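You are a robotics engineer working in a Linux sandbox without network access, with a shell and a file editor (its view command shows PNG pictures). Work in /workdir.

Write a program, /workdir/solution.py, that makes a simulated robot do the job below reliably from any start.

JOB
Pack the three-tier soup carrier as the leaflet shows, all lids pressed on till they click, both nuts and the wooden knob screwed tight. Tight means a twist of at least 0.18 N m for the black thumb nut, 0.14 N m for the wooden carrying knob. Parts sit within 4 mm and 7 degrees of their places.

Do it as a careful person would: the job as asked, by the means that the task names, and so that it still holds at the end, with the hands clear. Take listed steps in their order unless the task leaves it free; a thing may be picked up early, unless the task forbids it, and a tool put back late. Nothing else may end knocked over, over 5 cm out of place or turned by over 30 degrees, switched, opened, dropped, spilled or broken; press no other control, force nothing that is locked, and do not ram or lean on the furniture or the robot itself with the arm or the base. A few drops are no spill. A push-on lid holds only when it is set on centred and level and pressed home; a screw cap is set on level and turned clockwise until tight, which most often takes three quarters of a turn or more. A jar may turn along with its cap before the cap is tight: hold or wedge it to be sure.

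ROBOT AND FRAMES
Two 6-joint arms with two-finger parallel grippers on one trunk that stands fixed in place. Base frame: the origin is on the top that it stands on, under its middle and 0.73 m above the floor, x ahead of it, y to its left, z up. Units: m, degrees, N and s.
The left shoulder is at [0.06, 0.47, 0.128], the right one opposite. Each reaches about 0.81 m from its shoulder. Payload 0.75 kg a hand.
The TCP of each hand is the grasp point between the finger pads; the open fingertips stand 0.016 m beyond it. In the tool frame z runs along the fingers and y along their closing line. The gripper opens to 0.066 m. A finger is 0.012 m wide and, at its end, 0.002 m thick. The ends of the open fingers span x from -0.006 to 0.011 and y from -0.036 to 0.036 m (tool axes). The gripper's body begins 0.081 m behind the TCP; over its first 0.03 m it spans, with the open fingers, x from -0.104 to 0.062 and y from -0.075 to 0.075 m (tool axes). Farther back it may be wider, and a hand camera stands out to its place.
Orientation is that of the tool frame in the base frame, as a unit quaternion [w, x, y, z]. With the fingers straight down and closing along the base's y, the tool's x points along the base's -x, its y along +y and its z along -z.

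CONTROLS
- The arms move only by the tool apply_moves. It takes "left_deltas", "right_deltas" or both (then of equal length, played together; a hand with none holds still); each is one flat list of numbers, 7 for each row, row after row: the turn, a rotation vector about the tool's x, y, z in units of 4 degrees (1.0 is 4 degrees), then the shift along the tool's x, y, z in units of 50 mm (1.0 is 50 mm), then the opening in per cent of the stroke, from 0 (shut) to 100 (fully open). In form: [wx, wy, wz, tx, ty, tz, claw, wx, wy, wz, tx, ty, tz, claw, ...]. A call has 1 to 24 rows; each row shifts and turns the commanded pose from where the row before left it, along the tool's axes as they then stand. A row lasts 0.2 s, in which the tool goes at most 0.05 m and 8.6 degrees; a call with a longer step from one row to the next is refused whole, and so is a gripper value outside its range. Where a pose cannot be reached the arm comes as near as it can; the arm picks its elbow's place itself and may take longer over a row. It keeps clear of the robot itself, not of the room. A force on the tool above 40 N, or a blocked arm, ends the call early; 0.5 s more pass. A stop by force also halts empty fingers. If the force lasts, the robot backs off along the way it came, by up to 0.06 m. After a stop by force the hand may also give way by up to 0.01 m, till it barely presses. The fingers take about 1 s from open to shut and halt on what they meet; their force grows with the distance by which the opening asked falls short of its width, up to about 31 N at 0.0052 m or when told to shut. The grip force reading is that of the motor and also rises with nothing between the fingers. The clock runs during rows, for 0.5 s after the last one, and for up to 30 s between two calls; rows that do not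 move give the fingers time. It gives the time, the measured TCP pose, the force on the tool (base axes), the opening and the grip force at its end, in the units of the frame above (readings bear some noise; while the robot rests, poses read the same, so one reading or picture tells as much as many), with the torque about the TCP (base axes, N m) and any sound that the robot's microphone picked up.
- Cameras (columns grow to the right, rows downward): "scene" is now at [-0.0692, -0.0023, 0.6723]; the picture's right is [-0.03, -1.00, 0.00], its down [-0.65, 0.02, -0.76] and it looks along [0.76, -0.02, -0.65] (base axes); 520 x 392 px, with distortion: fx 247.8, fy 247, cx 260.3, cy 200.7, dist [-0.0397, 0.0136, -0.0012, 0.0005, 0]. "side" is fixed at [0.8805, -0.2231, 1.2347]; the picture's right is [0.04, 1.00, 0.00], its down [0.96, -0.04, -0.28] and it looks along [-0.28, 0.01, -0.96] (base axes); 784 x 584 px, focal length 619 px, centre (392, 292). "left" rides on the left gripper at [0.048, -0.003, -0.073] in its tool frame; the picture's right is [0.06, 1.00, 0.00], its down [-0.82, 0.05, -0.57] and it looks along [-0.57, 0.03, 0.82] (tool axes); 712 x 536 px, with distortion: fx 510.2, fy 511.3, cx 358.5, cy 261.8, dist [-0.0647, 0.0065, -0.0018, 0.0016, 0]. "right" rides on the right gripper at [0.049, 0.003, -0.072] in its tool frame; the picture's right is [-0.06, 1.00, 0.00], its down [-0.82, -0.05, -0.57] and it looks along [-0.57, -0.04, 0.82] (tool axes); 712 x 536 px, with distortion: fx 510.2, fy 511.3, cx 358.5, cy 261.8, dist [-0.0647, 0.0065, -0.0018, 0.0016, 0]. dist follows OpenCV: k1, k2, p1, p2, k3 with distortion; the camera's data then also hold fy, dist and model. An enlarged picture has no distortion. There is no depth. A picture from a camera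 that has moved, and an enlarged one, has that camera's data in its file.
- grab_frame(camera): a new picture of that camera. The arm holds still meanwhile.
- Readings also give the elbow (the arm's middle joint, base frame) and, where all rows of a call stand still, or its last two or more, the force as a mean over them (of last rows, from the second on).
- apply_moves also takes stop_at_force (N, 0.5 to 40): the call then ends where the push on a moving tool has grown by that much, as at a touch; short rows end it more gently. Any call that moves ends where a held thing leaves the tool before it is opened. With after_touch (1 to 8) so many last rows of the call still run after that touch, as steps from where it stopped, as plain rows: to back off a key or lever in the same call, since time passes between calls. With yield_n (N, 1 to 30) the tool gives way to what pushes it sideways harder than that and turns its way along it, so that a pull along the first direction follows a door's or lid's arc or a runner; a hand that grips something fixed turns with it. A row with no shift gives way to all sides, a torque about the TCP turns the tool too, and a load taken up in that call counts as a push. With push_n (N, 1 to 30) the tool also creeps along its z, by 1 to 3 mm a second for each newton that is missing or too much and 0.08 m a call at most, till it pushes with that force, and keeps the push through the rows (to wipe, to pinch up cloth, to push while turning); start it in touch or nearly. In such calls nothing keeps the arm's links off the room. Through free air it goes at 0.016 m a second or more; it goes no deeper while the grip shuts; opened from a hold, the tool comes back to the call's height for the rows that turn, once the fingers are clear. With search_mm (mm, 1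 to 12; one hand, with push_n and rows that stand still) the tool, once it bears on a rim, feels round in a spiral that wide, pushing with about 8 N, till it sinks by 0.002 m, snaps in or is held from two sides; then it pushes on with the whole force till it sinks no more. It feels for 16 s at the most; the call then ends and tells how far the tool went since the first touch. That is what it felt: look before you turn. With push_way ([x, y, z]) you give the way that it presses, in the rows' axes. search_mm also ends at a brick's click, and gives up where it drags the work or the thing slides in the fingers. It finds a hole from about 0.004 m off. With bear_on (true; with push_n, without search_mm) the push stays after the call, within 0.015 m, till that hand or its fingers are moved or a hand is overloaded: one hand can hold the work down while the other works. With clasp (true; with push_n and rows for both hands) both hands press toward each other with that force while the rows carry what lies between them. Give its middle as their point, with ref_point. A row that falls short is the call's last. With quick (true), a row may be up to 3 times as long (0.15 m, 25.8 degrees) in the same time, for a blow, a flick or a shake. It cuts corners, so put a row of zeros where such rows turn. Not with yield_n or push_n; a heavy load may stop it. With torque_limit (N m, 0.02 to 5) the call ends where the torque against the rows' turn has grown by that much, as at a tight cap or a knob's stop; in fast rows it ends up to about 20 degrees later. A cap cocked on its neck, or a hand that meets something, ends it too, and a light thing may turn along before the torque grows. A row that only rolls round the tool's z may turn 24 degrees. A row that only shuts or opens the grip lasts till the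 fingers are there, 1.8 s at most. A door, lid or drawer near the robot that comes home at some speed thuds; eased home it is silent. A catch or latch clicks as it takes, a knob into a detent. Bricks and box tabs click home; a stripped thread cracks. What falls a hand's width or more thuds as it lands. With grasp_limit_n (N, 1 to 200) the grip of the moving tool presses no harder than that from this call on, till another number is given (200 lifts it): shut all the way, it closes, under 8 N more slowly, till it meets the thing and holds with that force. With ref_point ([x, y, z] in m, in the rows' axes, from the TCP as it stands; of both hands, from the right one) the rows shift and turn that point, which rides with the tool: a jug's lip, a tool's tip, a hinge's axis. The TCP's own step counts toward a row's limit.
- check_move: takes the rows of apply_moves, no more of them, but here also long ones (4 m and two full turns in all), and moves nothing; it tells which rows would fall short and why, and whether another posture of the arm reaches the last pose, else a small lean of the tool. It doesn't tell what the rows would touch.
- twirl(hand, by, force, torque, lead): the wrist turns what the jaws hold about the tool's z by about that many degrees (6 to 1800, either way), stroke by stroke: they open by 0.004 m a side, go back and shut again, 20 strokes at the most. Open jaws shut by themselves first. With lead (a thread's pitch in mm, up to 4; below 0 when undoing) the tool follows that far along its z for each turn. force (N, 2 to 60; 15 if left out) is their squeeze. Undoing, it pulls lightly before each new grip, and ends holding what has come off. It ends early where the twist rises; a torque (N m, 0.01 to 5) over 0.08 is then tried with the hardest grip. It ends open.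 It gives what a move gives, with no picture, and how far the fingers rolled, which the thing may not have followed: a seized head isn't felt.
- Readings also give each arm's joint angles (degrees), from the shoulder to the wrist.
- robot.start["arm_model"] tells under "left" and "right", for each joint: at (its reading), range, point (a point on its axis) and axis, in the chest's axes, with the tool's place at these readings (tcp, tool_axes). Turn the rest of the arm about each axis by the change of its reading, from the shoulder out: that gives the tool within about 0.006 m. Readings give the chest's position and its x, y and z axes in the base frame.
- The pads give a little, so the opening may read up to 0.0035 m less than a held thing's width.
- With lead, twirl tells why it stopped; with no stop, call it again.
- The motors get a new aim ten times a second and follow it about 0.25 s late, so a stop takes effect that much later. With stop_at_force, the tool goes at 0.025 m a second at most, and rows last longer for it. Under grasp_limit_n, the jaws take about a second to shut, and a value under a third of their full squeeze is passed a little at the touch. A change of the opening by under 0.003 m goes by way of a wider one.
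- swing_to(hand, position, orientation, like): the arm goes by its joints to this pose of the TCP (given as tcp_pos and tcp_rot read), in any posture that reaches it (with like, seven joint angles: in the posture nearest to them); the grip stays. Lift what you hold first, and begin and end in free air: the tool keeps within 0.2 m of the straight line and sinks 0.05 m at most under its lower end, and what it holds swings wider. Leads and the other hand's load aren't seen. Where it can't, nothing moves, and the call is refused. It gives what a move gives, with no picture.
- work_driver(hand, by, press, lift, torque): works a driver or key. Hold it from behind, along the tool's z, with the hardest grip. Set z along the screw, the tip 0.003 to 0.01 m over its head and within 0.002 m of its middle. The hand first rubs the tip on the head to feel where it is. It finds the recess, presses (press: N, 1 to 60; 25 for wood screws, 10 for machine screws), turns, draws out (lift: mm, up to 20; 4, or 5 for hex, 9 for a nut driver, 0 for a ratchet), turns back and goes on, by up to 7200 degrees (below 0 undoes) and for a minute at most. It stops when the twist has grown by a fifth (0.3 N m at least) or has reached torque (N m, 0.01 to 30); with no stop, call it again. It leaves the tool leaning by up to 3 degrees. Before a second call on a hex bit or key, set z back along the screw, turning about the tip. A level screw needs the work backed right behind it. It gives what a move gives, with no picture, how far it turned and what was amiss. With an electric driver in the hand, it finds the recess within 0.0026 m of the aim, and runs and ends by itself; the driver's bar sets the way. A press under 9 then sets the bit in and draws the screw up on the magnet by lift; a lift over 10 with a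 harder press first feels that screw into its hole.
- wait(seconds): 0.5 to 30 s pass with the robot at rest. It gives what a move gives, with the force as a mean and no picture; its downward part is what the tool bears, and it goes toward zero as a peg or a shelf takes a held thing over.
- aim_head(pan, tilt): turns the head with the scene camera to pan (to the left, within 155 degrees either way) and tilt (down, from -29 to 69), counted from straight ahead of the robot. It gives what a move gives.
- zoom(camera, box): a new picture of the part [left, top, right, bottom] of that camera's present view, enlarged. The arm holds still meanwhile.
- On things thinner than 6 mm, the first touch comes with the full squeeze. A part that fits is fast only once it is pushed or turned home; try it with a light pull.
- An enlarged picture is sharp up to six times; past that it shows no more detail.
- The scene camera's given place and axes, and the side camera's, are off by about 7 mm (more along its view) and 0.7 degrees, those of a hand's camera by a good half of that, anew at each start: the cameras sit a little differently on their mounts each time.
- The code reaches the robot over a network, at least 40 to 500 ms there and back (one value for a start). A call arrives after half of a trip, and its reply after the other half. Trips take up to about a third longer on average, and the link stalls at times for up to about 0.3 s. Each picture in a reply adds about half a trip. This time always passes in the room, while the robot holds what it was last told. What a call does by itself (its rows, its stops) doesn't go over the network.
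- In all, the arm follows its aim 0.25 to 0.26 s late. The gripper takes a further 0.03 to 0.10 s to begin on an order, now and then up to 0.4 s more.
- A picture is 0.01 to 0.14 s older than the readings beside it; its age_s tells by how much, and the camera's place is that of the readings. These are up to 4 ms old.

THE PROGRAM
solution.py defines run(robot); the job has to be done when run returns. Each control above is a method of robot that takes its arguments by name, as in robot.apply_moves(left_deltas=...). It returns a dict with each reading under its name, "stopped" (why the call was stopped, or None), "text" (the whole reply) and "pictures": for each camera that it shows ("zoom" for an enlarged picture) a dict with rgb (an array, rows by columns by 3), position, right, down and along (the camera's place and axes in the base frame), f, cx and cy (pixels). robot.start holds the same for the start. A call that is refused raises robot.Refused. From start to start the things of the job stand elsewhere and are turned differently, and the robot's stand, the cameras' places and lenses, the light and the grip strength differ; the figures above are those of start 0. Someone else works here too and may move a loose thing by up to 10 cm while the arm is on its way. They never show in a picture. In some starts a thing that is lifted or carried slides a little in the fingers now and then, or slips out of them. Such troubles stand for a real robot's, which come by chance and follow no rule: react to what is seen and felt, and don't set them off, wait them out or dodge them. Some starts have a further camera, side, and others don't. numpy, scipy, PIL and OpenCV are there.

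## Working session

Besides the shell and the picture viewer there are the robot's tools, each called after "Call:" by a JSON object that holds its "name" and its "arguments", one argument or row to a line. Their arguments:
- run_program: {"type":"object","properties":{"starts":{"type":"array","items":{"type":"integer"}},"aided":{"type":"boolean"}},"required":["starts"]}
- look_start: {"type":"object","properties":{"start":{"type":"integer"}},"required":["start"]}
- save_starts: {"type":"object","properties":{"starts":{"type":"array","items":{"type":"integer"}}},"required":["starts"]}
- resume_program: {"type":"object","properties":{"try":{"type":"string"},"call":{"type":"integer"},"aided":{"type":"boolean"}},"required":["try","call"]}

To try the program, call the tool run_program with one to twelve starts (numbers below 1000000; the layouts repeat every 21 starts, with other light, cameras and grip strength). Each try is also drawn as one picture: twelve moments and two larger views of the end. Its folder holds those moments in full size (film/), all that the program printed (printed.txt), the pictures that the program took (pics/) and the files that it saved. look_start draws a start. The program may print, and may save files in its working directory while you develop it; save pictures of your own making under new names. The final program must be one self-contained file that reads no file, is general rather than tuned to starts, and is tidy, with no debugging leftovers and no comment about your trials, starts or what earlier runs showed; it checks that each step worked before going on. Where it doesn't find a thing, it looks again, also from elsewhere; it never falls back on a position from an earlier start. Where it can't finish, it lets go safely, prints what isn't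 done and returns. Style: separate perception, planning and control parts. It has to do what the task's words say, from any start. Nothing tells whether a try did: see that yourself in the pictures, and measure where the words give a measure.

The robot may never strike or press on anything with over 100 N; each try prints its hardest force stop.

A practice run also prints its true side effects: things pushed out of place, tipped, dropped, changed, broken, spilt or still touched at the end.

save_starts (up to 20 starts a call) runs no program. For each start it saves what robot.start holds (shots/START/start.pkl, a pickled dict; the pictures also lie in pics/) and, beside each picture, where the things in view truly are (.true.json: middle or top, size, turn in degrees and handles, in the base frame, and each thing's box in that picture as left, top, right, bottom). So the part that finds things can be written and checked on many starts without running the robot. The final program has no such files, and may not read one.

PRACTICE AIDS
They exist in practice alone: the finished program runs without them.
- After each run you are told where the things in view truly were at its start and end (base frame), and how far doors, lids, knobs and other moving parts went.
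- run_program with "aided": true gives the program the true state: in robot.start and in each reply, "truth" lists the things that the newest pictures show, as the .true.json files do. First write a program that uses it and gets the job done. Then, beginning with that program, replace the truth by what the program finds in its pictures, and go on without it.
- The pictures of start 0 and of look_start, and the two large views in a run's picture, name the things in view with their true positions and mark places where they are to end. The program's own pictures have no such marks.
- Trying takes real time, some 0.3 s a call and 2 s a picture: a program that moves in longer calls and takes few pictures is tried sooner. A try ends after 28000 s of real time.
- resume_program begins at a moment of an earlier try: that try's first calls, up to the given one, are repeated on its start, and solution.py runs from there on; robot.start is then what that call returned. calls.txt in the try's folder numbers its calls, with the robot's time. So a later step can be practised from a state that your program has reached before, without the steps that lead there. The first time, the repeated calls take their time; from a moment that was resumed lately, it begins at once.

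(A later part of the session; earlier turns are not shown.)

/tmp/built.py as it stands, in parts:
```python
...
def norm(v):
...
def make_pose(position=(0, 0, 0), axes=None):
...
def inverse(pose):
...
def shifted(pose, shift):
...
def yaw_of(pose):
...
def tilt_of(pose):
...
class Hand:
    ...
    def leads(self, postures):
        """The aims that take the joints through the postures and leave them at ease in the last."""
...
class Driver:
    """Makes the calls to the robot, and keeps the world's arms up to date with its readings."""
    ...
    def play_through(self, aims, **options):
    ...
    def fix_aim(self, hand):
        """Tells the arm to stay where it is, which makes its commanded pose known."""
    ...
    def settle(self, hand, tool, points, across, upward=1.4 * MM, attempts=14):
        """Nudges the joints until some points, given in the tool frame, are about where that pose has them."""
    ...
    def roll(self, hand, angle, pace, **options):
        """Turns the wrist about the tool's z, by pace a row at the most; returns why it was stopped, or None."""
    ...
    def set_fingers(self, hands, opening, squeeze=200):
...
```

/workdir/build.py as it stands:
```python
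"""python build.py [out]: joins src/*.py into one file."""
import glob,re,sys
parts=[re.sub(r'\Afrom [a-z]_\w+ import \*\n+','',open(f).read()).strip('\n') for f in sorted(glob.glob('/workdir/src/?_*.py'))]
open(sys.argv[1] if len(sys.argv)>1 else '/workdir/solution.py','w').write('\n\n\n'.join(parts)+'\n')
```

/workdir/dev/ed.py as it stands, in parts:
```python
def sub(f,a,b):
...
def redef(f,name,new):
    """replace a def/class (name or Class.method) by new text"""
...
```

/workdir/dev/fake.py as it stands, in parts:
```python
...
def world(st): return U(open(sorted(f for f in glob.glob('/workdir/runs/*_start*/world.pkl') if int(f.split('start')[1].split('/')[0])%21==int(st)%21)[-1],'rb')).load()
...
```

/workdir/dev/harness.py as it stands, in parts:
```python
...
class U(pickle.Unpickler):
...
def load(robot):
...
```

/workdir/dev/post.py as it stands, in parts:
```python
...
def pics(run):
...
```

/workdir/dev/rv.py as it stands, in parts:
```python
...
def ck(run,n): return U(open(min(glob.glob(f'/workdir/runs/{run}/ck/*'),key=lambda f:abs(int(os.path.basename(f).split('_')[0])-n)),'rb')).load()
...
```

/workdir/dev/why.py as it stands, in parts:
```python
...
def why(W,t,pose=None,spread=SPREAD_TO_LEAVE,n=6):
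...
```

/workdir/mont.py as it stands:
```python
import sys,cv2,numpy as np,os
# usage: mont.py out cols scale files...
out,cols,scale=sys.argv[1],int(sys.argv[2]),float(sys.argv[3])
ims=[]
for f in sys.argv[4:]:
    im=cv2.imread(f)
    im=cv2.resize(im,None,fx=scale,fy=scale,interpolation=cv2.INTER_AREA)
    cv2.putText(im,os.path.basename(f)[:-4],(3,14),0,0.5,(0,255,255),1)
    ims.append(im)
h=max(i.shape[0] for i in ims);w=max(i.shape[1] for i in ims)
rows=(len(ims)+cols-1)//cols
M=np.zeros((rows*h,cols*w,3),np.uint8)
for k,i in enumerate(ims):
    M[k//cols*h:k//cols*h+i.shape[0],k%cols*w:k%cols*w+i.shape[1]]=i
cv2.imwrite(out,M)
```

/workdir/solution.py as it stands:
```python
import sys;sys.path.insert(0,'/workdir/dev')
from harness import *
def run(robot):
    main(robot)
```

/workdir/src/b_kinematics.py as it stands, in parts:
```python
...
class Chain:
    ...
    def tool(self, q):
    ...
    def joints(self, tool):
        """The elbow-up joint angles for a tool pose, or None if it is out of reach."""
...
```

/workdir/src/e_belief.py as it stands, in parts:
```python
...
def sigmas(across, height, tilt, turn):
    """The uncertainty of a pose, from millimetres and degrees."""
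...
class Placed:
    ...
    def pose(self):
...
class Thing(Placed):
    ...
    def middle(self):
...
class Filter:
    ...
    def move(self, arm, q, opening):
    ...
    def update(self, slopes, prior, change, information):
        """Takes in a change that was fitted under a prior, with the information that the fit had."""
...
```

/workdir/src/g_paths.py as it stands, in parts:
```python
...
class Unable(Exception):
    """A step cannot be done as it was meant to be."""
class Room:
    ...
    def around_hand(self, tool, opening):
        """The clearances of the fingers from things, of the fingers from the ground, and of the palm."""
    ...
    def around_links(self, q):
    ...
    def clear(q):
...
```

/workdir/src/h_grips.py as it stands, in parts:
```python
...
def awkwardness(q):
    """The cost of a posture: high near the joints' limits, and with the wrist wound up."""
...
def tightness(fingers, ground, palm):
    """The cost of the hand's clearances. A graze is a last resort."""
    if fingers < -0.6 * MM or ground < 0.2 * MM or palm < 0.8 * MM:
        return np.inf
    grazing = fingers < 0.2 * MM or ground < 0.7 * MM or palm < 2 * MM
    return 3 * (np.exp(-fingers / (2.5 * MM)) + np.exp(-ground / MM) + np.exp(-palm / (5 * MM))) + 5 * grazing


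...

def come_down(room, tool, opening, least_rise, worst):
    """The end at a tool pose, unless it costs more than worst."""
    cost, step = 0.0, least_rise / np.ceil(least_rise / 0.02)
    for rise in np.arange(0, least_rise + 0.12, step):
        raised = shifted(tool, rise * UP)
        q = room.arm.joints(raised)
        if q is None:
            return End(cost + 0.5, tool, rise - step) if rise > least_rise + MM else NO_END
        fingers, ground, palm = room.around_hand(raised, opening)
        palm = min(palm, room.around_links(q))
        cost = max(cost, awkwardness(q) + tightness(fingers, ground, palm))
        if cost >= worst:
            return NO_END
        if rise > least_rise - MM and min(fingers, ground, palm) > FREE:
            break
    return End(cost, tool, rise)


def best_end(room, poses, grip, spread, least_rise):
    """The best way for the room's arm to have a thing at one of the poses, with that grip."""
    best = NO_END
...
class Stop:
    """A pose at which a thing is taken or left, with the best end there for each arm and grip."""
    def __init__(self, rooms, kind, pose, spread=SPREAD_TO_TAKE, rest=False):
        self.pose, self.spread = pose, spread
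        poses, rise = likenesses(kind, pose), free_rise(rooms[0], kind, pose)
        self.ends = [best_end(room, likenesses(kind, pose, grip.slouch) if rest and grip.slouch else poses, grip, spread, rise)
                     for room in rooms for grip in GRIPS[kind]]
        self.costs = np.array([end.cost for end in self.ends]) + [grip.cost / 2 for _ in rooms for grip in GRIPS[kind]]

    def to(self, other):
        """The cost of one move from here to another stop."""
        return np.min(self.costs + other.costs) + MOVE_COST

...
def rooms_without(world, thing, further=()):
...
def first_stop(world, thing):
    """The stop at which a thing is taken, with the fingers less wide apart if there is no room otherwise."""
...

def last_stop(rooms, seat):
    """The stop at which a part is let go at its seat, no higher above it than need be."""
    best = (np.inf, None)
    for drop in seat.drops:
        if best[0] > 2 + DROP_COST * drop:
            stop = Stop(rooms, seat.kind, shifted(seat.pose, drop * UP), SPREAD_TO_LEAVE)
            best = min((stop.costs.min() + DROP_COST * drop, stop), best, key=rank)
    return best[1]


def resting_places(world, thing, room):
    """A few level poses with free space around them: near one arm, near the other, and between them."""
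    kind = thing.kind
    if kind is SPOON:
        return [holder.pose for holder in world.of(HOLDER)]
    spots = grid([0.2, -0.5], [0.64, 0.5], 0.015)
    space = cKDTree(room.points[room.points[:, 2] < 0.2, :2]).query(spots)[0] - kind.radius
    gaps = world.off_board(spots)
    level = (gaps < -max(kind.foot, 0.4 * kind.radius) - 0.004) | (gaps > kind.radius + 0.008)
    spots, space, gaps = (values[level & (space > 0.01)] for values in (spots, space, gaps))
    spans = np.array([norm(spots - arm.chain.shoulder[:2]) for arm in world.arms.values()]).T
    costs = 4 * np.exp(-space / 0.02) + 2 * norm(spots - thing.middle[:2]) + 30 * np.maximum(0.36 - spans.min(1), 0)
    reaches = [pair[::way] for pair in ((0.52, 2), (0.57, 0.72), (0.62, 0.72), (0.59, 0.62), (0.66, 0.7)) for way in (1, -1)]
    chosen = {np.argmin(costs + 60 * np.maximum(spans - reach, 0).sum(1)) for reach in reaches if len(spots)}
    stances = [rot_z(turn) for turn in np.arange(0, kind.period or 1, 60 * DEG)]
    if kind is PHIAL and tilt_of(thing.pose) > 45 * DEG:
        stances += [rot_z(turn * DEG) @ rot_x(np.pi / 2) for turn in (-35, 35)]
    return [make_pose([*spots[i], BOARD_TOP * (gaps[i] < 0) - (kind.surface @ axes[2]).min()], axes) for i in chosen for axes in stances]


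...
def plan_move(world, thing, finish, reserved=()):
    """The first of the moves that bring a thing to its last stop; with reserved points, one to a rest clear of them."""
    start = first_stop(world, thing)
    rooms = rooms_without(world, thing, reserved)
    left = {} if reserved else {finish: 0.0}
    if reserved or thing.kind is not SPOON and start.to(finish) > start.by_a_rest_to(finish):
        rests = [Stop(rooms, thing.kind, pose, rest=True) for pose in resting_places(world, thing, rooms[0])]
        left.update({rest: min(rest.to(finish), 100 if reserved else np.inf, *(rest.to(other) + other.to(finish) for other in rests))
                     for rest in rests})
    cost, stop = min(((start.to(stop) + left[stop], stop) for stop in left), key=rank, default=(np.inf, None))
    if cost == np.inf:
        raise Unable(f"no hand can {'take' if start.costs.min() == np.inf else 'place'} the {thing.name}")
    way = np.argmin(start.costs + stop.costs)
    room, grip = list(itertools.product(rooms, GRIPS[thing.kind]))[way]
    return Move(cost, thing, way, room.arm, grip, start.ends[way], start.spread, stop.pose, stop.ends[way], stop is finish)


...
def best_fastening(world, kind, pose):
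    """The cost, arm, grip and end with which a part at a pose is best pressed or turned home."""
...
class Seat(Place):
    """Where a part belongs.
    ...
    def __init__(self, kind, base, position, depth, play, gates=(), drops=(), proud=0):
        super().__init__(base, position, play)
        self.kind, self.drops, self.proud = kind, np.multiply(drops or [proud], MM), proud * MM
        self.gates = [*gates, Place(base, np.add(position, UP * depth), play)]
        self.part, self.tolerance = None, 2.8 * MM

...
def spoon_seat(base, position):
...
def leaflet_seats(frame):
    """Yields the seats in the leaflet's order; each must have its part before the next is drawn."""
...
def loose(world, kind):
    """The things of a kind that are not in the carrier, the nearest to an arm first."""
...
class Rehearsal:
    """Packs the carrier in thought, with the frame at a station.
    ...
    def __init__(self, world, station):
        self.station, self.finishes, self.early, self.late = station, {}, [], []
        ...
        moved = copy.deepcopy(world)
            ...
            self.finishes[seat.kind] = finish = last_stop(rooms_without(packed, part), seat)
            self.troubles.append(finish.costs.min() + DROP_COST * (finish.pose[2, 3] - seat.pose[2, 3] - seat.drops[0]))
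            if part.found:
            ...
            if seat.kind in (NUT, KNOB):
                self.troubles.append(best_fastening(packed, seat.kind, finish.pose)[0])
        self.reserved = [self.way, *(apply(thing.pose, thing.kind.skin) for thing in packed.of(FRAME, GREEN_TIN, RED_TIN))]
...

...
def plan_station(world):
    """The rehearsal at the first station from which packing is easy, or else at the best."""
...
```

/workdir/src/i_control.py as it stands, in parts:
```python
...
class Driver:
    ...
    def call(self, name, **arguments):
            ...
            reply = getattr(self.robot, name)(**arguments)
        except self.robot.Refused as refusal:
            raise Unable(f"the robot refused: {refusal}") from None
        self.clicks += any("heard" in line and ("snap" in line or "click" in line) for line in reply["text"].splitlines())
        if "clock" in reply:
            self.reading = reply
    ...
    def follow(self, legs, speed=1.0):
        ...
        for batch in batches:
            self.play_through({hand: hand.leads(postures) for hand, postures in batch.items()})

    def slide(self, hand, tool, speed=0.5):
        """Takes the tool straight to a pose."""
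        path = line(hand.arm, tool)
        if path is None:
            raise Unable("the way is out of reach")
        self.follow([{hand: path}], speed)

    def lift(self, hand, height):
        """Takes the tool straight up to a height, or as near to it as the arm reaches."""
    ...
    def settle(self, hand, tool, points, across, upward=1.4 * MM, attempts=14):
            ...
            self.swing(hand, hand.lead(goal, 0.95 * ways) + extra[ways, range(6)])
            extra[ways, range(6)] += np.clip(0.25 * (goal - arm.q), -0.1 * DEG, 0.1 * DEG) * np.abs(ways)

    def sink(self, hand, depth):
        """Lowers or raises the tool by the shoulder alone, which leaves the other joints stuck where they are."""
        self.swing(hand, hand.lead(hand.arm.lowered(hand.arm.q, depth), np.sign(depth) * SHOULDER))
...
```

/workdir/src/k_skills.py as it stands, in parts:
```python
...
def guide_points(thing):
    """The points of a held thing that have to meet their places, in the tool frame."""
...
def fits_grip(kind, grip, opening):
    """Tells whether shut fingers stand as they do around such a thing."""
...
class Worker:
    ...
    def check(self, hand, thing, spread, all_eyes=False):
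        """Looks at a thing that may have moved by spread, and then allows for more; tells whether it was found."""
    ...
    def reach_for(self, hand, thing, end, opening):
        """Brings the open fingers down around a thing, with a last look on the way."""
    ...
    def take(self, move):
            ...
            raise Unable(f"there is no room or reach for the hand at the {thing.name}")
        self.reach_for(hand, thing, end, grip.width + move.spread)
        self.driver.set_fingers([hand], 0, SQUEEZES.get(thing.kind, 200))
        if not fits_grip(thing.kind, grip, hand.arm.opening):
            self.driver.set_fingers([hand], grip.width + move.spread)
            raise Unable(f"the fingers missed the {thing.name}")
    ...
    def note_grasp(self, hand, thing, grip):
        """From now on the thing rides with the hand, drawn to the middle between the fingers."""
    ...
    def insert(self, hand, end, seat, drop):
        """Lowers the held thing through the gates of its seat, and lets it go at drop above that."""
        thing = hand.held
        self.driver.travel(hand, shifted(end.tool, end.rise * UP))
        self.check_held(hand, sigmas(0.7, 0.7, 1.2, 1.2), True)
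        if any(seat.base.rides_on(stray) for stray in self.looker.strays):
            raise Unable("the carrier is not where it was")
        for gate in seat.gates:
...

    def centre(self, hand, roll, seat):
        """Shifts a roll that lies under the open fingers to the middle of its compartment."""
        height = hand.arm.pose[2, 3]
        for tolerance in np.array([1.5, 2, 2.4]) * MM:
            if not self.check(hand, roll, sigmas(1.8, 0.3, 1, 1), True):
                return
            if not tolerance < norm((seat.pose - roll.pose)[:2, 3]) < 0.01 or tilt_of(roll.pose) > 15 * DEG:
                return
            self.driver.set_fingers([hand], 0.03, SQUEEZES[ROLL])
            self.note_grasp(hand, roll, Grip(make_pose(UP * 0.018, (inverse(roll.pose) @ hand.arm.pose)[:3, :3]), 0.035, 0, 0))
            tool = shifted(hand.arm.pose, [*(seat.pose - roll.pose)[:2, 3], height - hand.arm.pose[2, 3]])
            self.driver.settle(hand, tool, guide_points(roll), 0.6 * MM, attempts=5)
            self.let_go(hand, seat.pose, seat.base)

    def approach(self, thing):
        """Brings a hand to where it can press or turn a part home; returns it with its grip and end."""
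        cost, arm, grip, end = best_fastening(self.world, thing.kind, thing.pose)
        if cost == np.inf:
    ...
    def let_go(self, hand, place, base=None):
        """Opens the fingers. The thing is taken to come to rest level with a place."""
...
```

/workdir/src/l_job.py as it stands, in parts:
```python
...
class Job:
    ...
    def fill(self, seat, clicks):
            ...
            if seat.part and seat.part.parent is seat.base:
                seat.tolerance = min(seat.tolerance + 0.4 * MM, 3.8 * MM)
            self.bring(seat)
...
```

```bash
cd /workdir; cat > /tmp/e.py <<'EOF'
from ed import *
redef('h','come_down','''
def come_down(room, tool, opening, least_rise, worst):
    """The end at a tool pose, unless it costs more than worst. The tighter the way down is, the closer it is checked."""
    cost, rise, reached = 0.0, 0.0, 0.0
    while rise < least_rise + 0.12:
        raised = shifted(tool, rise * UP)
        q = room.arm.joints(raised)
        if q is None:
            return End(cost + 0.5, tool, reached) if reached >= least_rise else NO_END
        fingers, ground, palm = room.around_hand(raised, opening)
        palm = min(palm, room.around_links(q))
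        cost, reached = max(cost, awkwardness(q) + tightness(fingers, ground, palm)), rise
        if cost >= worst:
            return NO_END
        if rise >= least_rise and min(fingers, ground, palm) > FREE:
            break
        step = np.clip(min(1.3 * palm, 0.01 + fingers), 0.005, 0.02)
        rise = min(rise + step, least_rise) if rise < least_rise else rise + step
    return End(cost, tool, reached)
''')
sub('h','np.exp(-ground / MM) + np.exp(-palm / (5 * MM)))','np.exp(-ground / MM) + 1.7 * np.exp(-palm / (5 * MM)))')
sub('i','''            self.play_through({hand: hand.leads(postures) for hand, postures in batch.items()})
''','''            self.play_through({hand: hand.leads(postures) for hand, postures in batch.items()})
            for hand, postures in batch.items():
                self.expect(hand, postures[-1], 0.012)

    def expect(self, hand, q, leeway):
        """Stops pressing on, and raises Unable, if the tool is not within leeway of where a posture has it."""
        if norm((hand.arm.tool(q) - hand.arm.pose)[:3, 3]) > leeway:
            self.fix_aim(hand)
            raise Unable(f"the {hand.side} hand is held up")
''')
sub('i','''-0.1 * DEG, 0.1 * DEG) * np.abs(ways)
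''','''-0.1 * DEG, 0.1 * DEG) * np.abs(ways)
            if attempt:
                self.expect(hand, goal, 0.007)
''')
sub('i','''        except self.robot.Refused as refusal:
''','''        except self.robot.Refused as refusal:
            for hand in self.hands.values():
                hand.aim_known = False
''')
EOF
./py /tmp/e.py; cat > dev/reh.py <<'EOF'
from rv import *
import fake,h_grips
o=Rehearsal.__init__;L=[]
def f(R,W,st): o(R,W,st);L.append(R)
Rehearsal.__init__=f
NM=['carry']+[k+x for k in 'blue roll roll roll roll green pot pot lid lid phial phial red steel yoke nut nut spoon knob'.split() for x in ('>','=','<','*')[:3+(k in('nut','knob'))]]
def d(R): return f"{(R.station[:2,3]/MM).round().astype(int).tolist()} {yaw_of(R.station)/DEG:.0f} c{R.cost:.0f} "+' '.join(f'{n}{x:.1f}' for n,x in zip(NM,R.troubles) if x>3.5)+f' e{len(R.early)} l{len(R.late)}'
for s in sys.argv[1:]:
    W=fake.world(s);L.clear()
    for t in W.things: t.grips_tried=[]
    t0=time.time();R=plan_station(W);print(s,d(R),f'n{len(L)} {time.time()-t0:.0f}s',flush=True)
    if max(R.troubles)>7 or os.environ.get('V'): [print('     ',d(r)[:170]) for r in L if r is not R]
EOF
(seq 0 20 | xargs -P2 -n1 ./py dev/reh.py > /tmp/reh.txt 2>&1 &) ; grep -E "MOVE|fingers|letgo|SEAT roll T|TEXT|UNABLE|settle" runs/036_start30/log.txt | awk '$1<400' | awk '/MOVE roll/{f=1} /MOVE (blue|green)/{f=0} f' | sed -E "s/ [0-9]+s +/ /; s/; the comm.*//" | cut -c1-125
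```

```text
54 MOVE roll right pitch 15 at [-0.1 0.0 24.4] cost 0.1/7.6 [385.2 -29.7 -0.0] tilt 0 -> [544.7 -328.4 9.0] rest
61 fingers [33.9]
67 letgo [0.3 0.6 -0.3] tilt 0
84 settle 1 [0.9 0.2 2.7] -> [1.1 -0.2 -1.0]
86 fingers [10.1 10.1]
143 MOVE roll right pitch -20 at [4.6 0.0 22.0] cost 0.1/5.0 [405.1 -224.3 9.0] tilt 0 -> [398.6 -13.8 22.2] SEAT
151 fingers [33.9]
163 settle 1 [0.1 -0.7 4.7] -> [0.6 -0.6 1.2]
168 settle 2 [0.0 -1.0 6.6] -> [-0.5 0.2 -0.5]
168 letgo [-0.5 0.2 10.5] tilt 0
175 SEAT roll True [-0.5 -0.2 0.4 -0.4 -0.1 -0.0]
176 MOVE roll right pitch 20 at [-0.9 0.0 24.7] cost 0.1/4.1 [479.2 -239.9 9.0] tilt 0 -> [446.7 -13.5 22.0] SEAT
183 fingers [31.4]
194 settle 2 [-0.1 0.4 2.7] -> [0.3 0.9 0.7]
198 settle 1 [0.2 1.1 4.3] -> [0.4 0.3 1.1]
198 letgo [0.4 0.3 12.1] tilt 0
202 TEXT swing_to ['stopped (right hand): the held thing left the tool
203 settle 2 [2.1 0.9 -2.9] -> [-0.4 0.1 -0.1]
203 letgo [-0.4 0.1 2.9] tilt 1
207 TEXT swing_to ['stopped (right hand): the held thing left the tool
208 settle 2 [-0.0 0.9 0.3] -> [-0.3 0.4 0.3]
208 letgo [-0.3 0.4 -0.0] tilt 1
212 settle 1 [3.9 5.5 3.1] -> [-0.2 0.4 -0.2]
212 letgo [-0.2 0.4 -7.1] tilt 1
218 SEAT roll True [-0.3 2.1 0.3 -0.3 1.2 -0.0]
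219 MOVE roll right pitch -10 at [3.4 0.0 22.5] cost 0.2/7.1 [545.8 -327.1 9.1] tilt 1 -> [399.0 -62.0 22.1] SEAT
227 fingers [32.5]
239 settle 1 [0.4 -0.7 6.3] -> [-0.4 -0.5 0.9]
244 settle 2 [-0.8 -1.1 6.2] -> [-0.3 0.1 -1.0]
244 letgo [-0.3 0.1 10.0] tilt 0
254 SEAT roll True [-0.3 -1.2 0.7 0.6 0.6 -0.0]
255 MOVE roll right pitch 57 at [-5.6 0.0 23.2] cost 2.5/11.2 [681.2 -37.6 -0.0] tilt 0 -> [544.7 -298.5 9.0] rest
261 settle 1 [-2.2 1.7 -1.5] -> [-0.1 0.8 1.5]
265 settle 2 [0.3 1.7 1.1] -> [0.4 0.4 0.6]
266 fingers [31.9]
273 letgo [0.5 -1.0 0.5] tilt 0
280 MOVE roll right pitch 20 at [-0.9 0.0 24.7] cost 0.1/5.5 [545.1 -299.5 9.1] tilt 0 -> [447.0 -61.7 22.0] SEAT
287 fingers [34.2]
299 settle 1 [0.3 -0.5 2.7] -> [-0.8 -0.2 -1.0]
302 settle 1 [-1.6 -0.8 3.6] -> [0.0 -0.6 -0.9]
302 letgo [0.0 -0.6 10.1] tilt 0
312 SEAT roll True [-0.1 0.5 0.9 -0.1 2.1 0.0]
```

```bash
cd /workdir; W=120 ./lr 036 30 198 218 | grep -v TEXT; for s in 23 27 28 29 31 32 38 41 42 54; do echo "$s: $(grep -E 'MOVE|letgo|fingers|SEAT roll T' runs/036_start$s/log.txt | awk '/MOVE/{f=0} /MOVE roll.*SEAT/{f=1;printf "|";next} f&&/fingers/{printf "%s",$4} f&&/letgo/{printf " L%s",$6} f&&/SEAT/{printf " =%s,%s",$6,$7}' | tr -d '[]')"; done; grep -n "^ROLL\|def squashed" -A5 src/c_parts.py | cut -c1-200; grep -n "^BLUE_TIN" -A3 src/c_parts.py;  python mont.py /tmp/m.png 3 0.6 runs/036_start30/ov/{200,205,210}.jpg && echo ok
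```

```text
198 settle 1 [0.2 1.1 4.3] -> [0.4 0.3 1.1]
198 letgo [0.4 0.3 12.1] tilt 0
200 see right roll ok q0.69 v0.77 s1.6 [1.5 0.8 0.9 -0.6 0.4 -0.1] +3
203 settle 2 [2.1 0.9 -2.9] -> [-0.4 0.1 -0.1]
203 letgo [-0.4 0.1 2.9] tilt 1
205 see right roll faint q0.45 v0.61 s1.2 [-1.2 1.9 0.1 -0.0 0.5 0.1] +3
208 settle 2 [-0.0 0.9 0.3] -> [-0.3 0.4 0.3]
208 letgo [-0.3 0.4 -0.0] tilt 1
210 see right roll ok q0.61 v0.69 s2.8 [5.3 6.3 -5.5 -1.0 0.3 -0.0] +3
212 settle 1 [3.9 5.5 3.1] -> [-0.2 0.4 -0.2]
212 letgo [-0.2 0.4 -7.1] tilt 1
217 see right roll ok q0.51 v0.75 s2.9 [6.8 10.0 -14.9 -0.4 0.9 0.0] +6
218 see scene roll ok q0.68 v0.49 s2.0 [9.8 -1.7 -12.4 0.1 0.4 -0.0] +3 blue tin q0.70 v0.93 s7
218 SEAT roll False [-0.3 2.1 0.3 -0.3 1.2 -0.0]
218 SEAT roll True [-0.3 2.1 0.3 -0.3 1.2 -0.0]
23: |32.4 L11.8 =0.4,0.1|34.7 L11.1 L0.1 =-0.5,0.9|31.6 L11.5 =0.5,-1.0|31.6 L10.2 =-1.1,0.8
27: |33.5 L10.9 =0.0,0.2|32.5 L11.2 L0.2 =-0.1,-1.0|32.2 L10.8 L0.6 =0.3,-1.2|34.7 L10.6|30.7 L10.9 =1.3,-0.5
28: |31.3 L10.9 L2.1 =0.8,-0.5|31.7 L10.4 =0.3,0.3|34.9 L11.3 =2.0,0.9|31.7 L10.3 =0.0,-0.5
29: |30.3 L10.9 L-0.2 =2.3,-0.9|32.1 L9.9 =0.1,0.3|31.5 L11.3 L2.1 =0.2,-0.2|31.50.8|30.8 L12.0 L0.0 L-1.2 =0.8,2.0
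31: |33.0 L10.6 =-0.8,-0.9|32.0 L11.3 =-0.2,1.8|34.0 L12.1 L1.7stopped =-0.9,-2.0|32.5 L10.3 =0.3,0.4
32: |32.2 L11.2 L0.9 =1.0,-0.2|31.9 L10.3 =-0.7,0.5|31.1 L11.0 L3.0 L-0.1 L0.1 =-1.7,-2.2|31.9 L11.5stopped =1.7,1.6
38: |33.2 L11.7 L1.2 =0.1,-0.7|34.3 L10.0 =-0.2,0.9|33.2 L11.5 L0.2 =0.3,-1.1|31.3 L11.0 =0.1,2.0
41: |32.8 L10.9 L-0.0 =-0.8,-0.3|34.7 L10.3 =0.5,-0.9|34.4 L11.3 =0.4,-1.5|32.1 L12.0 =0.5,1.3
42: |32.0 L10.1 =-0.3,-0.2|33.3 L11.2 L0.8 =0.1,-0.4|32.4 L11.8 =0.6,-1.5|32.8 L11.4 L0.5 =0.2,0.2
54: |32.2 L12.1 =0.1,-0.7|33.7 L10.4 =-1.0,-0.8|33.1 L12.0 =0.5,0.0|33.8 L10.9 L-1.3 =1.9,-0.4
52:def squashed(kind, width):
53-    """A soft, round thing as it looks when it is squeezed to that width along its y."""
54-    corners = np.vstack([ring(*station, 24) for station in kind.shape.solids[0].profile / MM]) - kind.shape.middle
55-    stretch = min(width / 2 / kind.radius, 1) ** np.array([-0.16, 0.9, -0.16])
56-    return Kind(kind.name, 1, [Hull((corners * stretch + kind.shape.middle) / MM)], {})
57-
--
91:ROLL = Kind("roll", 4, [Lathe([(0, 0), (14.6, 0), (18.5, 4.3), (19.4, 13), (17.2, 21), (12.4, 27), (0, 30)])],
92-            {"crust": [ring(17.2, 21), ring(12.4, 27), ring(5, 29)]}, foot=16, match=0.48)
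93-KNOB = Kind("knob", 1, [Lathe([(0, 0), (13, 0), (17.8, 12), (18.8, 23.6), (16, 31), (9, 33.8), (0, 33.8)])],
94-            {"brown": [ring(18.2, 16), ring(17.4, 27.5), ring(8, 33.8)]}, foot=13)
95-PHIAL = Kind("phial", 2, [Lathe([(0, 0), (9, 0), (9, 26.7), (9.6, 26.7), (9.6, 37), (9, 37.7), (0, 37.7)])],
96-             {"yellow": [ring(9, 10), ring(9, 20)], "black": [ring(9.6, 32), ring(5, 37.7)]}, foot=9, match=0.35)
69:BLUE_TIN = tin("blue tin", "blue", [box((-57.6, 57.6), (-1.1, 1.1), (5, 24.4)),
70-                                    box((-1.1, 1.1), (-57.6, 57.6), (5, 24.4))], 0.15)
71-GREEN_TIN = tin("green tin", "green", [*(tube(22.5, 25, 5, 10.1, (x, 0)) for x in (28, -28)),
72-                                       *(tube(11, 13.5, 5, 16, (0, y)) for y in (39, -39))], 0.15)
ok
```

```bash
cd /workdir; python - <<'EOF'
import cv2,numpy as np
ims=[cv2.imread(f'runs/036_start30/ov/{n}.jpg')[0:330,150:570] for n in (196,200,205,210) if cv2.imread(f'runs/036_start30/ov/{n}.jpg') is not None]
cv2.imwrite('/tmp/m.png',cv2.resize(np.hstack(ims),None,fx=.8,fy=.8))
EOF
for s in 23 27 28 29 30 31 32 38 41 42 54; do echo -n "$(grep -E 'MOVE|letgo|see|settle' runs/036_start$s/log.txt | awk '/MOVE/{f=0} /MOVE roll.*SEAT/{f=1;next} f==1&&/letgo/{f=2;x=$4;y=$5;next} f==2{f=0;gsub(/[][]/,"");sub(/\[/,"",x);printf "%.1f ",sqrt((x+$10)^2+(y+$11)^2)}')"; done | tr ' ' '\n' | sort -n | tr '\n' ' '
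```

```text
0.1 0.3 0.4 0.5 0.5 0.5 0.7 0.7 0.8 0.8 0.9 1.0 1.0 1.0 1.0 1.1 1.1 1.1 1.2 1.4 1.4 1.4 1.5 1.6 1.6 1.6 1.6 1.6 1.7 1.7 1.9 1.9 2.1 2.2 2.3 2.3 2.5 2.6 2.7 2.8 3.1 3.5 3.8 4.6 4.9 [ WARN:0@0.014] global loadsave.cpp:275 findDecoder imread_('runs/036_start30/ov/196.jpg'): can't open/read file: check file path/integrity
```

View /tmp/m.png

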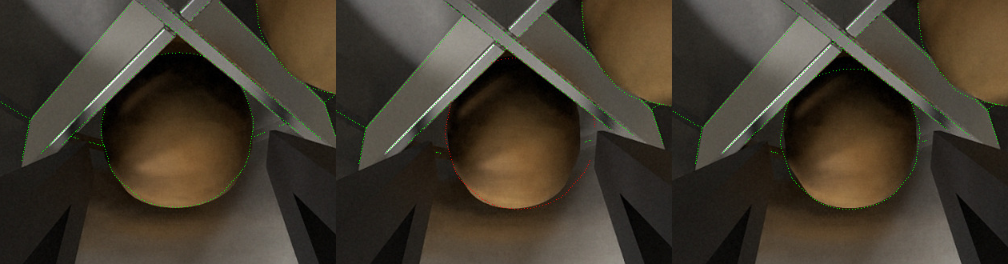

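```bash
cd /workdir; cat > /tmp/e.py <<'EOF'
from ed import *
redef('k','Worker.centre','''
    def centre(self, hand, roll, seat):
        """Shifts a roll that lies under the open fingers to the middle of its compartment, without pressing it down."""
        for tolerance in np.array([2.2, 2.5]) * MM:
            if not self.check(hand, roll, sigmas(1.8, 0.3, 1, 1), True):
                return
            if not tolerance < norm((seat.pose - roll.pose)[:2, 3]) < 0.01 or tilt_of(roll.pose) > 15 * DEG:
                return
            grip = Grip(make_pose(UP * 0.018, (inverse(roll.pose) @ hand.arm.pose)[:3, :3]), 0.037, 0, 0)
            self.driver.set_fingers([hand], 0, SQUEEZES[ROLL])
            if not fits_grip(ROLL, grip, hand.arm.opening):
                return self.driver.set_fingers([hand], grip.width + SPREAD_TO_LEAVE)
            self.note_grasp(hand, roll, grip)
            tool = shifted(hand.arm.pose, [*(seat.pose - roll.pose)[:2, 3], 1.5 * MM])
            self.driver.settle(hand, tool, guide_points(roll), 0.7 * MM, 2 * MM, 5)
            self.let_go(hand, seat.pose, seat.base)
''')
sub('k','''        thing = hand.held
        self.driver.set_fingers([hand], hand.grip.width + SPREAD_TO_LEAVE)
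''','''        thing = hand.held
        if thing.kind is ROLL or not hand.aim_known:
            self.driver.fix_aim(hand)
        self.driver.set_fingers([hand], hand.grip.width + SPREAD_TO_LEAVE)
''')
sub('k','''        self.reach_for(hand, thing, end, grip.width + move.spread)
''','''        self.reach_for(hand, thing, end, grip.width + move.spread)
        if thing.kind is ROLL:
            self.driver.fix_aim(hand)
''')
sub('h','self.part, self.tolerance = None, 2.8 * MM','self.part, self.tolerance = None, (4.5 if kind is SPOON else 2.8) * MM')
sub('l','seat.tolerance = min(seat.tolerance + 0.4 * MM, 3.8 * MM)','seat.tolerance += 0.4 * MM * (seat.tolerance < 3.5 * MM)')
EOF
./py /tmp/e.py; sleep 240; cat /tmp/reh.txt
```

```text
1 [397, -97] 117 c7  e0 l0 n1 10s
0 [391, -91] 119 c8  e0 l1 n1 14s
2 [379, -40] 140 c8  e0 l0 n1 14s
3 [406, -88] 119 c8  e0 l1 n1 11s
5 [382, -31] 143 c8  e0 l2 n1 11s
6 [373, -37] -34 c8  e0 l0 n1 9s
4 [376, -97] -84 c6  e0 l1 n2 31s
7 [409, -85] 152 c10 lid<4.1 nut<5.8 e0 l0 n7 80s
8 [394, -88] 120 c13 phial=7.0 phial<6.2 nut<5.1 e0 l1 n10 153s
      [394, -88] 145 c13 phial=7.6 phial<6.2 nut<5.1 e0 l1
      [394, -88] 90 c52 phial=7.7 phial<6.2 nut<5.1 spoon=inf e0 l1
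      [394, -88] 60 c72 phial=7.9 phial<6.2 yoke=inf nut<3.7 spoon=inf e0 l1
      [394, -88] 35 c71 phial<6.2 yoke=inf nut<3.7 spoon=inf e0 l1
      [403, -22] 35 c72 roll=6.4 roll>4.2 pot=3.8 lid>3.7 phial<6.2 yoke=inf nut*3.7 spoon=inf e0 l0
      [403, -22] 60 c72 roll>4.6 roll>4.1 roll>6.0 pot=inf phial<6.2 spoon=inf e0 l0
      [403, -22] 90 c19 roll>5.0 roll>4.6 roll>4.1 roll=4.4 pot=12.3 phial<6.2 spoon=4.2 e0 l0
      [403, -22] 120 c18 roll>6.1 roll>3.7 pot=12.5 phial<6.2 e0 l0
      [403, -22] 145 c14 roll>6.0 roll>4.1 phial>3.5 phial<6.2 e0 l0
9 [421, -37] 90 c14 roll>5.7 roll>3.8 phial=4.7 phial=4.4 spoon=4.5 e0 l1 n7 100s
```

```bash
cd /workdir; sleep 420; tail -n +19 /tmp/reh.txt; pgrep -f reh.py | wc -l
```

```text
9 [421, -37] 90 c14 roll>5.7 roll>3.8 phial=4.7 phial=4.4 spoon=4.5 e0 l1 n7 100s
10 [406, -19] -35 c12 roll>4.6 lid<5.3 nut<3.8 e0 l1 n9 107s
12 [424, -100] 120 c8  e1 l1 n1 11s
13 [394, -97] -62 c6  e0 l0 n1 13s
14 [370, 82] 60 c8  e0 l0 n2 37s
15 [373, -85] 122 c8 roll>3.7 e1 l2 n1 17s
16 [355, -25] 148 c7  e0 l0 n1 9s
11 [418, -16] 144 c51 roll>4.8 roll>4.7 phial=inf e1 l1 n10 209s
      [418, 76] 59 c166 blue=inf roll>4.4 roll=inf roll=inf roll=inf roll=inf green=inf pot=inf pot=inf lid=inf lid=inf spoon=inf e2 l2
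      [418, 76] 89 c113 roll>6.1 roll=inf roll>4.1 roll=inf roll=inf roll=9.4 pot=5.4 lid=inf lid=inf e1 l2
      [418, 76] 34 c158 roll>3.8 roll=inf roll=inf roll>3.9 roll=inf roll=inf pot=inf pot=inf lid=inf lid=inf yoke<inf spoon=inf e1 l1
      [418, 76] 119 c72 roll>6.1 roll>4.7 pot>4.4 pot=4.3 lid=inf lid=inf nut*3.7 e1 l1
      [418, -16] 119 c52 roll>4.3 roll>5.1 phial=inf e1 l1
      [418, -16] 89 c52 roll>5.8 roll>4.2 pot>3.6 phial=inf spoon=4.3 e0 l1
      [418, 76] 144 c72 roll>4.1 roll>4.2 pot>4.3 pot=4.9 lid>3.8 lid=inf lid=inf nut*3.7 e1 l1
      [418, -16] 59 c52 roll>6.5 roll>4.1 pot>5.6 lid>4.8 spoon=inf e0 l1
      [418, -16] 34 c72 roll>5.0 roll>4.0 pot>4.1 yoke=inf nut*3.9 spoon=inf e0 l1
17 [358, 94] 60 c6  e1 l1 n2 35s
18 [376, -40] 145 c8  e1 l1 n1 11s
19 [373, -31] 145 c8  e0 l1 n1 10s
20 [406, -46] -77 c9 roll>4.4 e1 l1 n3 33s
0
```

```bash
cd /workdir; grep "MOVE phial" runs/036_start32/log.txt runs/036_start29/log.txt -h | cut -c1-150; cat > /tmp/t.py <<'EOF'
from post import *
from why import why
n=int([l for l in open('runs/036_start32/log.txt') if 'MOVE phial' in l][0].split()[0])
J=ck('036_start32',n-1);W=J.world;G=W.of(GREEN_TIN)[0]
for y in (39,-39):
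  seat=Seat(PHIAL,G,(0,y,4),12,1.8,drops=(0,4,8))
  for t in W.of(PHIAL):
    fin=last_stop(rooms_without(W,t),seat);st=first_stop(W,t);f=lambda s:s.costs.reshape(2,-1).min(1)
    print(seat.pose[:3,3]/MM,t.pose[:3,3]/MM,f(st),f(fin),end=' ')
    try: print('%.1f'%plan_move(W,t,fin).cost)
    except Unable as e: print(e)
    if y==39 and tilt_of(t.pose)<1:
      rooms=rooms_without(W,t)
      for p in resting_places(W,t,rooms[0]): print('    rest',p[:3,3]/MM,f(Stop(rooms,t.kind,p,rest=True)))
EOF
./py /tmp/t.py
```

```text
578 816s MOVE phial left pitch 110 at [-14.7 0.0 25.3] cost 0.8/16.9 [362.6 244.9 8.8] tilt 90 -> [412.7 298.5 18.5] rest
600 859s MOVE phial left pitch 50 at [-4.8 0.0 47.0] cost 3.4/11.1 [412.7 300.4 19.2] tilt 92 -> [393.2 -53.3 57.8] SEAT
634 910s MOVE phial left pitch 57 at [-5.6 0.0 42.2] cost 0.6/11.4 [583.2 184.8 9.0] tilt 0 -> [544.7 -29.9 0.0] rest
655 950s MOVE phial right pitch 45 at [-4.2 0.0 43.5] cost 1.1/6.1 [545.7 -30.2 0.1] tilt 1 -> [436.0 11.9 57.5] SEAT
713 1488s MOVE phial left pitch 38 at [-3.3 0.0 43.9] cost 0.5/8.7 [696.2 205.3 9.1] tilt 0 -> [530.0 268.7 9.0] rest
734 1533s MOVE phial left pitch 20 at [-0.9 0.0 43.7] cost 0.1/5.8 [530.5 267.9 9.2] tilt 0 -> [370.9 -42.5 57.6] SEAT
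766 1599s MOVE phial left pitch 122 at [-14.3 0.0 21.6] cost 3.3/19.7 [703.8 243.9 9.8] tilt 91 -> [530.0 268.7 18.5] rest
790 1656s MOVE phial left pitch 52 at [-11.4 0.0 27.8] cost 1.4/10.8 [530.7 267.4 17.8] tilt 88 -> [530.0 268.7 9.0] rest
814 1715s MOVE phial left pitch 20 at [-0.9 0.0 43.7] cost 0.1/5.6 [530.0 268.8 9.1] tilt 0 -> [438.0 -2.7 57.5] SEAT
[393.3 -53.3  57.7] [583.2 184.8   9.0] [0.4 inf] [inf 1.9] 13.2
    rest [471.3 119.4   0.0] [0.2 inf]
    rest [427.3 119.4   0.0] [0.1 inf]
    rest [ 500.7 -194.0    9.0] [inf 0.1]
    rest [544.7 -29.9   0.0] [2.2 1.1]
    rest [ 383.3 -164.2    9.0] [inf 0.1]
    rest [442.0 298.5   9.0] [0.1 inf]
    rest [354.0 119.4   0.0] [0.1 inf]
    rest [ 236.7 -164.2    0.0] [inf 0.7]
[393.3 -53.3  57.7] [362.6 244.9   8.8] [2.2 inf] [inf 1.9] no hand can place the phial
[436.0  11.9  57.5] [583.2 184.8   9.0] [0.4 inf] [inf 3.2] 13.1
[436.0  11.9  57.5] [362.6 244.9   8.8] [2.2 inf] [inf 3.2] 18.9
```

```bash
cd /workdir; cat > /tmp/e.py <<'EOF'
from ed import *
sub('h','''        left.update({rest: min(rest.to(finish), 100 if reserved else np.inf, *(rest.to(other) + other.to(finish) for other in rests))
                     for rest in rests})
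''','''        left.update({rest: min(rest.to(finish), 100 if reserved else np.inf) for rest in rests})
        for rest, other in 3 * list(itertools.permutations(rests, 2)):
            left[rest] = min(left[rest], rest.to(other) + left[other])
''')
EOF
./py /tmp/e.py
timeout 570 ./fk 11 8 10 9 17 14
```

```text
8 calls 792 cpu 247 moves 26 strokes 33 ['b'] {}
11 GAVE UP no hand can place the phial 10
11 calls 314 cpu 343 moves 13 strokes 0 ['b', 'b'] {'no hand can place the phial': 12}
10 calls 1045 cpu 156 moves 26 strokes 69 ['b', 's'] {}
17 calls 811 cpu 79 moves 28 strokes 31 ['b', 'b'] {}
9 calls 1089 cpu 167 moves 28 strokes 69 ['b'] {}
14 GAVE UP no hand can place the roll 1
14 calls 60 cpu 73 moves 2 strokes 0 [] {'no hand can place the roll': 12}
```

```bash
cd /workdir; cat > dev/rests.py <<'EOF'
from post import *
import c_parts
s,kind=sys.argv[1],getattr(c_parts,sys.argv[2])
J=U(open(f'/tmp/fake{s}/job.pkl','rb')).load();W=J.world
for n,seat in enumerate(leaflet_seats(J.frame)):
    if n==len(J.seats): break
    seat.part=J.seats[n].part
f=lambda s:s.costs.reshape(2,-1).min(1)
print('frame',J.frame.pose[:2,3]/MM,'seat',seat.pose[:3,3]/MM)
for t in loose(W,kind):
    fin=last_stop(rooms_without(W,t),seat);st=first_stop(W,t);print(t.pose[:3,3]/MM,f(st),f(fin),end=' ')
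    try: print('%.1f'%plan_move(W,t,fin).cost)
    except Unable as e:
      rooms=rooms_without(W,t);print(*[f"{(p[:3,3]/MM).round().astype(int).tolist()}{f1(f(r))}{st.to(r):.0f}" for p in resting_places(W,t,rooms[0]) for r in [Stop(rooms,t.kind,p,rest=True)]])
EOF
./py dev/rests.py 14 ROLL; ./py dev/rests.py 11 PHIAL; grep MOVE /tmp/fake14/log.txt | cut -c1-150;  ./py dev/top.py 14 11
```

```text
frame [370.3  82.1] seat [376.4  49.9  12.0]
[ 191.3 -207.4    0.0] [inf 0.4] [1.9 inf] [339, -179, 9][inf 0.1]3 [339, -164, 9][inf 0.1]3 [530, 358, 9][0.2 inf]inf [354, -104, 9][inf 0.1]3 [325, -45, 0][inf 0.2]3 [413, -284, 9][inf 0.1]3
[ 282.0 -254.4    0.0] [inf 0.2] [1.9 inf] 8.2
[412.5 315.4   8.7] [0.2 inf] [1.9 inf] 4.4
[ 435.8 -146.8    9.1] [inf 0.1] [1.9 inf] 8.0
frame [418.1 -16.4] seat [395.2 -48.2  58.0]
[362.5 244.8   8.9] [2.2 inf] [inf 1.9] [471, 119, 0][0.2 inf]inf [471, 119, 10][1.8 inf]6 [471, 119, 10][1.8 inf]6 [427, 119, 0][0.1 inf]inf [427, 119, 10][1.7 inf]6 [427, 119, 10][1.6 inf]6 [413, 299, 9][0.1 inf]inf [413, 299, 19][1.1 inf]6 [413, 299, 19][0.9 inf]6 [383, -164, 9][inf 0.1]inf [383, -164, 19][inf 1.3]inf [383, -164, 19][inf 0.8]inf [383, -149, 9][inf 0.1]inf [383, -149, 19][inf 1.4]inf [383, -149, 19][inf 0.8]inf [398, -194, 9][inf 0.1]inf [398, -194, 19][inf 1.3]inf [398, -194, 19][inf 0.8]inf [354, 119, 0][0.1 inf]inf [354, 119, 10][inf inf]inf [354, 119, 10][12.9 inf]inf [237, -164, 0][inf 0.7]inf [237, -164, 10][inf 2.2]inf [237, -164, 10][inf 0.9]inf
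[583.3 184.7   9.0] [0.4 inf] [inf 1.9] 13.6
0 0s MOVE roll left pitch 20 at [-0.9 0.0 24.7] cost 0.4/6.9 [329.8 -3.6 0.0] tilt 0 -> [412.7 313.4 9.0] rest
36 97s MOVE blue tin right pitch 50 at [-25.2 53.3 50.5] cost 0.5/3.8 [395.7 -311.1 8.9] tilt 0 -> [370.3 82.1 8.0] SEAT
```

View /tmp/m.png

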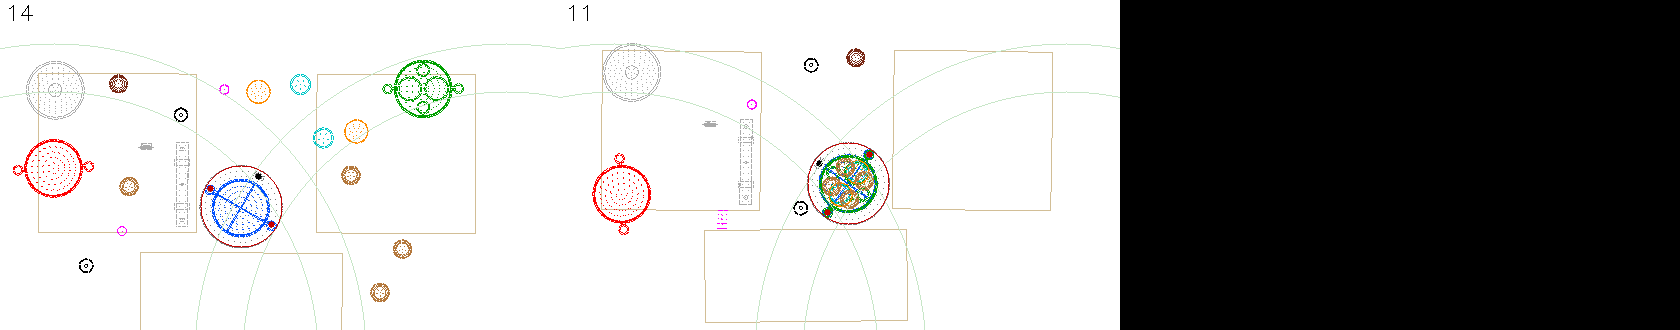

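```bash
cd /workdir; cat > /tmp/e.py <<'EOF'
from ed import *
sub('h','''    costs = 4 * np.exp(-space / 0.02) + 2 * norm(spots - thing.middle[:2]) + 30 * np.maximum(0.36 - spans.min(1), 0)
    reaches = [pair[::way] for pair in ((0.52, 2), (0.57, 0.72), (0.62, 0.72), (0.59, 0.62), (0.66, 0.7)) for way in (1, -1)]
    chosen = {np.argmin(costs + 60 * np.maximum(spans - reach, 0).sum(1)) for reach in reaches if len(spots)}
''','''    costs = 4 * np.exp(-space / 0.02) + 30 * np.maximum(0.36 - spans.min(1), 0)
    nearby, beyond = 2 * norm(spots - thing.middle[:2]), 99 * (spots[:, 0] < world.of(FRAME)[0].pose[0, 3] + 0.06)
    wishes = [*itertools.product([nearby], ((0.52, 2), (0.57, 0.72), (0.62, 0.72), (0.59, 0.62))),
              *itertools.product([beyond], ((0.62, 0.72), (0.65, 0.65), (0.66, 0.7)))]
    chosen = {np.argmin(costs + wish + 60 * np.maximum(spans - reaches[::way], 0).sum(1))
              for wish, reaches in wishes for way in (1, -1) if len(spots)}
''')
sub('h','near one arm, near the other, and between them."""','near either arm, between them, and beyond the frame."""')
EOF
./py /tmp/e.py; timeout 575 ./fk 11 14 17 6 2 0
```

```text
14 calls 825 cpu 134 moves 30 strokes 33 ['s', 'b', 'b'] {}
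17 calls 809 cpu 124 moves 28 strokes 30 ['b', 'b'] {}
6 GAVE UP no hand can place the spoon 17
6 calls 671 cpu 69 moves 23 strokes 24 ['b', 'm', 's', 'b'] {'no hand can place the spoon': 12}
2 calls 751 cpu 62 moves 22 strokes 36 [] {}
11 calls 1243 cpu 398 moves 26 strokes 94 ['b', 'b', 'b'] {}
0 calls 766 cpu 76 moves 25 strokes 33 ['b'] {}
```

```bash
cd /workdir; ./py dev/rests.py 6 SPOON; grep STATION /tmp/fake6/log.txt; cat > /tmp/t.py <<'EOF'
from post import *
import fake
from why import why
J=U(open('/tmp/fake6/job.pkl','rb')).load();W=J.world;print(np.array(J.plan.troubles)[-8:],yaw_of(J.frame.pose)/DEG)
sp=W.of(SPOON)[0];seat=spoon_seat(J.frame,(0,SOCKET_Y,8));rooms=rooms_without(W,sp);st=first_stop(W,sp)
for drop in seat.drops:
    fin=Stop(rooms,SPOON,shifted(seat.pose,drop*UP),SPREAD_TO_LEAVE);print(drop,fin.costs.reshape(2,-1).min(1),st.to(fin))
why(W,sp,shifted(seat.pose,.004*UP),n=4)
EOF
./py /tmp/t.py; V=1 ./py dev/reh.py 6
```

```text
frame [373.3 -37.3] seat [332.0 -98.6   8.0]
[487.9 246.2   9.2] [0.2 inf] [inf 0.9] [487, 246, 9][0.2 inf]2
23 64s STATION [373.3 -37.3] -34 max trouble 3.0
[1.5 0.8 3.0 0.2 0.2 0.0 0.1 1.8] -33.920185152925455
0.004 [inf 0.9] inf
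0.012 [2.0 0.9] 4.36597683359413
0.02 [1.0 0.5] 3.361126045681426
pitch 20 at [-0.0 -0.9 134.7] [  7.0 129.0  20.0 775.8] [ 0.2  0.3 -0.9] 0.08428823954968405 0.3874998387254573
pitch 20 at [0.0 0.9 134.7] [  7.0 129.0  20.0 775.8] [ 0.2  0.3 -0.9] 0.08428823954968405 0.3874998387254573
pitch 30 at [-0.0 -2.3 135.0] [  7.0 129.0  20.0 803.2] [ 0.3  0.4 -0.9] 0.16993293157150016 0.5933443777925507
pitch 30 at [0.0 2.3 135.0] [  7.0 129.0  20.0 803.2] [ 0.3  0.4 -0.9] 0.1699329315715002 0.5933443777925507
6 [373, -37] -34 c8  e0 l0 n1 7s
```

```bash
cd /workdir; cat > /tmp/e.py <<'EOF'
from ed import *
sub('h','''        self.pose, self.spread = pose, spread
''','''        self.poses, self.spread = {room.arm: pose for room in rooms}, spread
''')
sub('h','''    def to(self, other):''','''    def join(self, other):
        """Takes in the ends that another stop has for a further arm."""
        self.poses, self.ends, self.costs = {**self.poses, **other.poses}, self.ends + other.ends, np.r_[self.costs, other.costs]
        return self

    def to(self, other):''')
redef('h','last_stop','''
def last_stop(rooms, seat):
    """The stop at which a part is let go at its seat, by each arm no higher above it than need be."""
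    def lowest(room):
        best = None
        for drop in seat.drops:
            extra = DROP_COST * (drop - seat.drops[0])
            if not best or best.costs.min() > 2 + extra:
                stop = Stop([room], seat.kind, shifted(seat.pose, drop * UP), SPREAD_TO_LEAVE)
                stop.costs += extra
                best = min(stop, best or stop, key=lambda option: option.costs.min())
        return best

    return functools.reduce(Stop.join, map(lowest, rooms))
''')
sub('h','start.spread, stop.pose, stop.ends[way]','start.spread, stop.poses[room.arm], stop.ends[way]')
sub('h','finish.costs.min() + DROP_COST * (finish.pose[2, 3] - seat.pose[2, 3] - seat.drops[0]))','finish.costs.min())')
sub('h','best_fastening(packed, seat.kind, finish.pose)','best_fastening(packed, seat.kind, shifted(seat.pose, seat.proud * UP))')
EOF
./py /tmp/e.py; grep -n "stop\.pose\b\|finish\.pose\b" src/*.py; timeout 575 ./fk 6 7 20 4 3 19 18 5
```

```text
6 calls 806 cpu 50 moves 25 strokes 37 ['b', 'm', 's'] {}
7 calls 774 cpu 113 moves 25 strokes 35 ['m'] {'oom or reach for the hand at the nut': 1}
20 calls 918 cpu 78 moves 23 strokes 55 ['b'] {}
4 calls 745 cpu 59 moves 24 strokes 30 ['b'] {}
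3 calls 808 cpu 56 moves 27 strokes 38 ['b', 'b', 'b', 'b'] {}
19 calls 868 cpu 44 moves 24 strokes 48 ['b', 'b', 'b'] {}
18 calls 774 cpu 43 moves 23 strokes 40 ['b', 'b', 'b'] {}
5 calls 831 cpu 47 moves 23 strokes 45 [] {}
```

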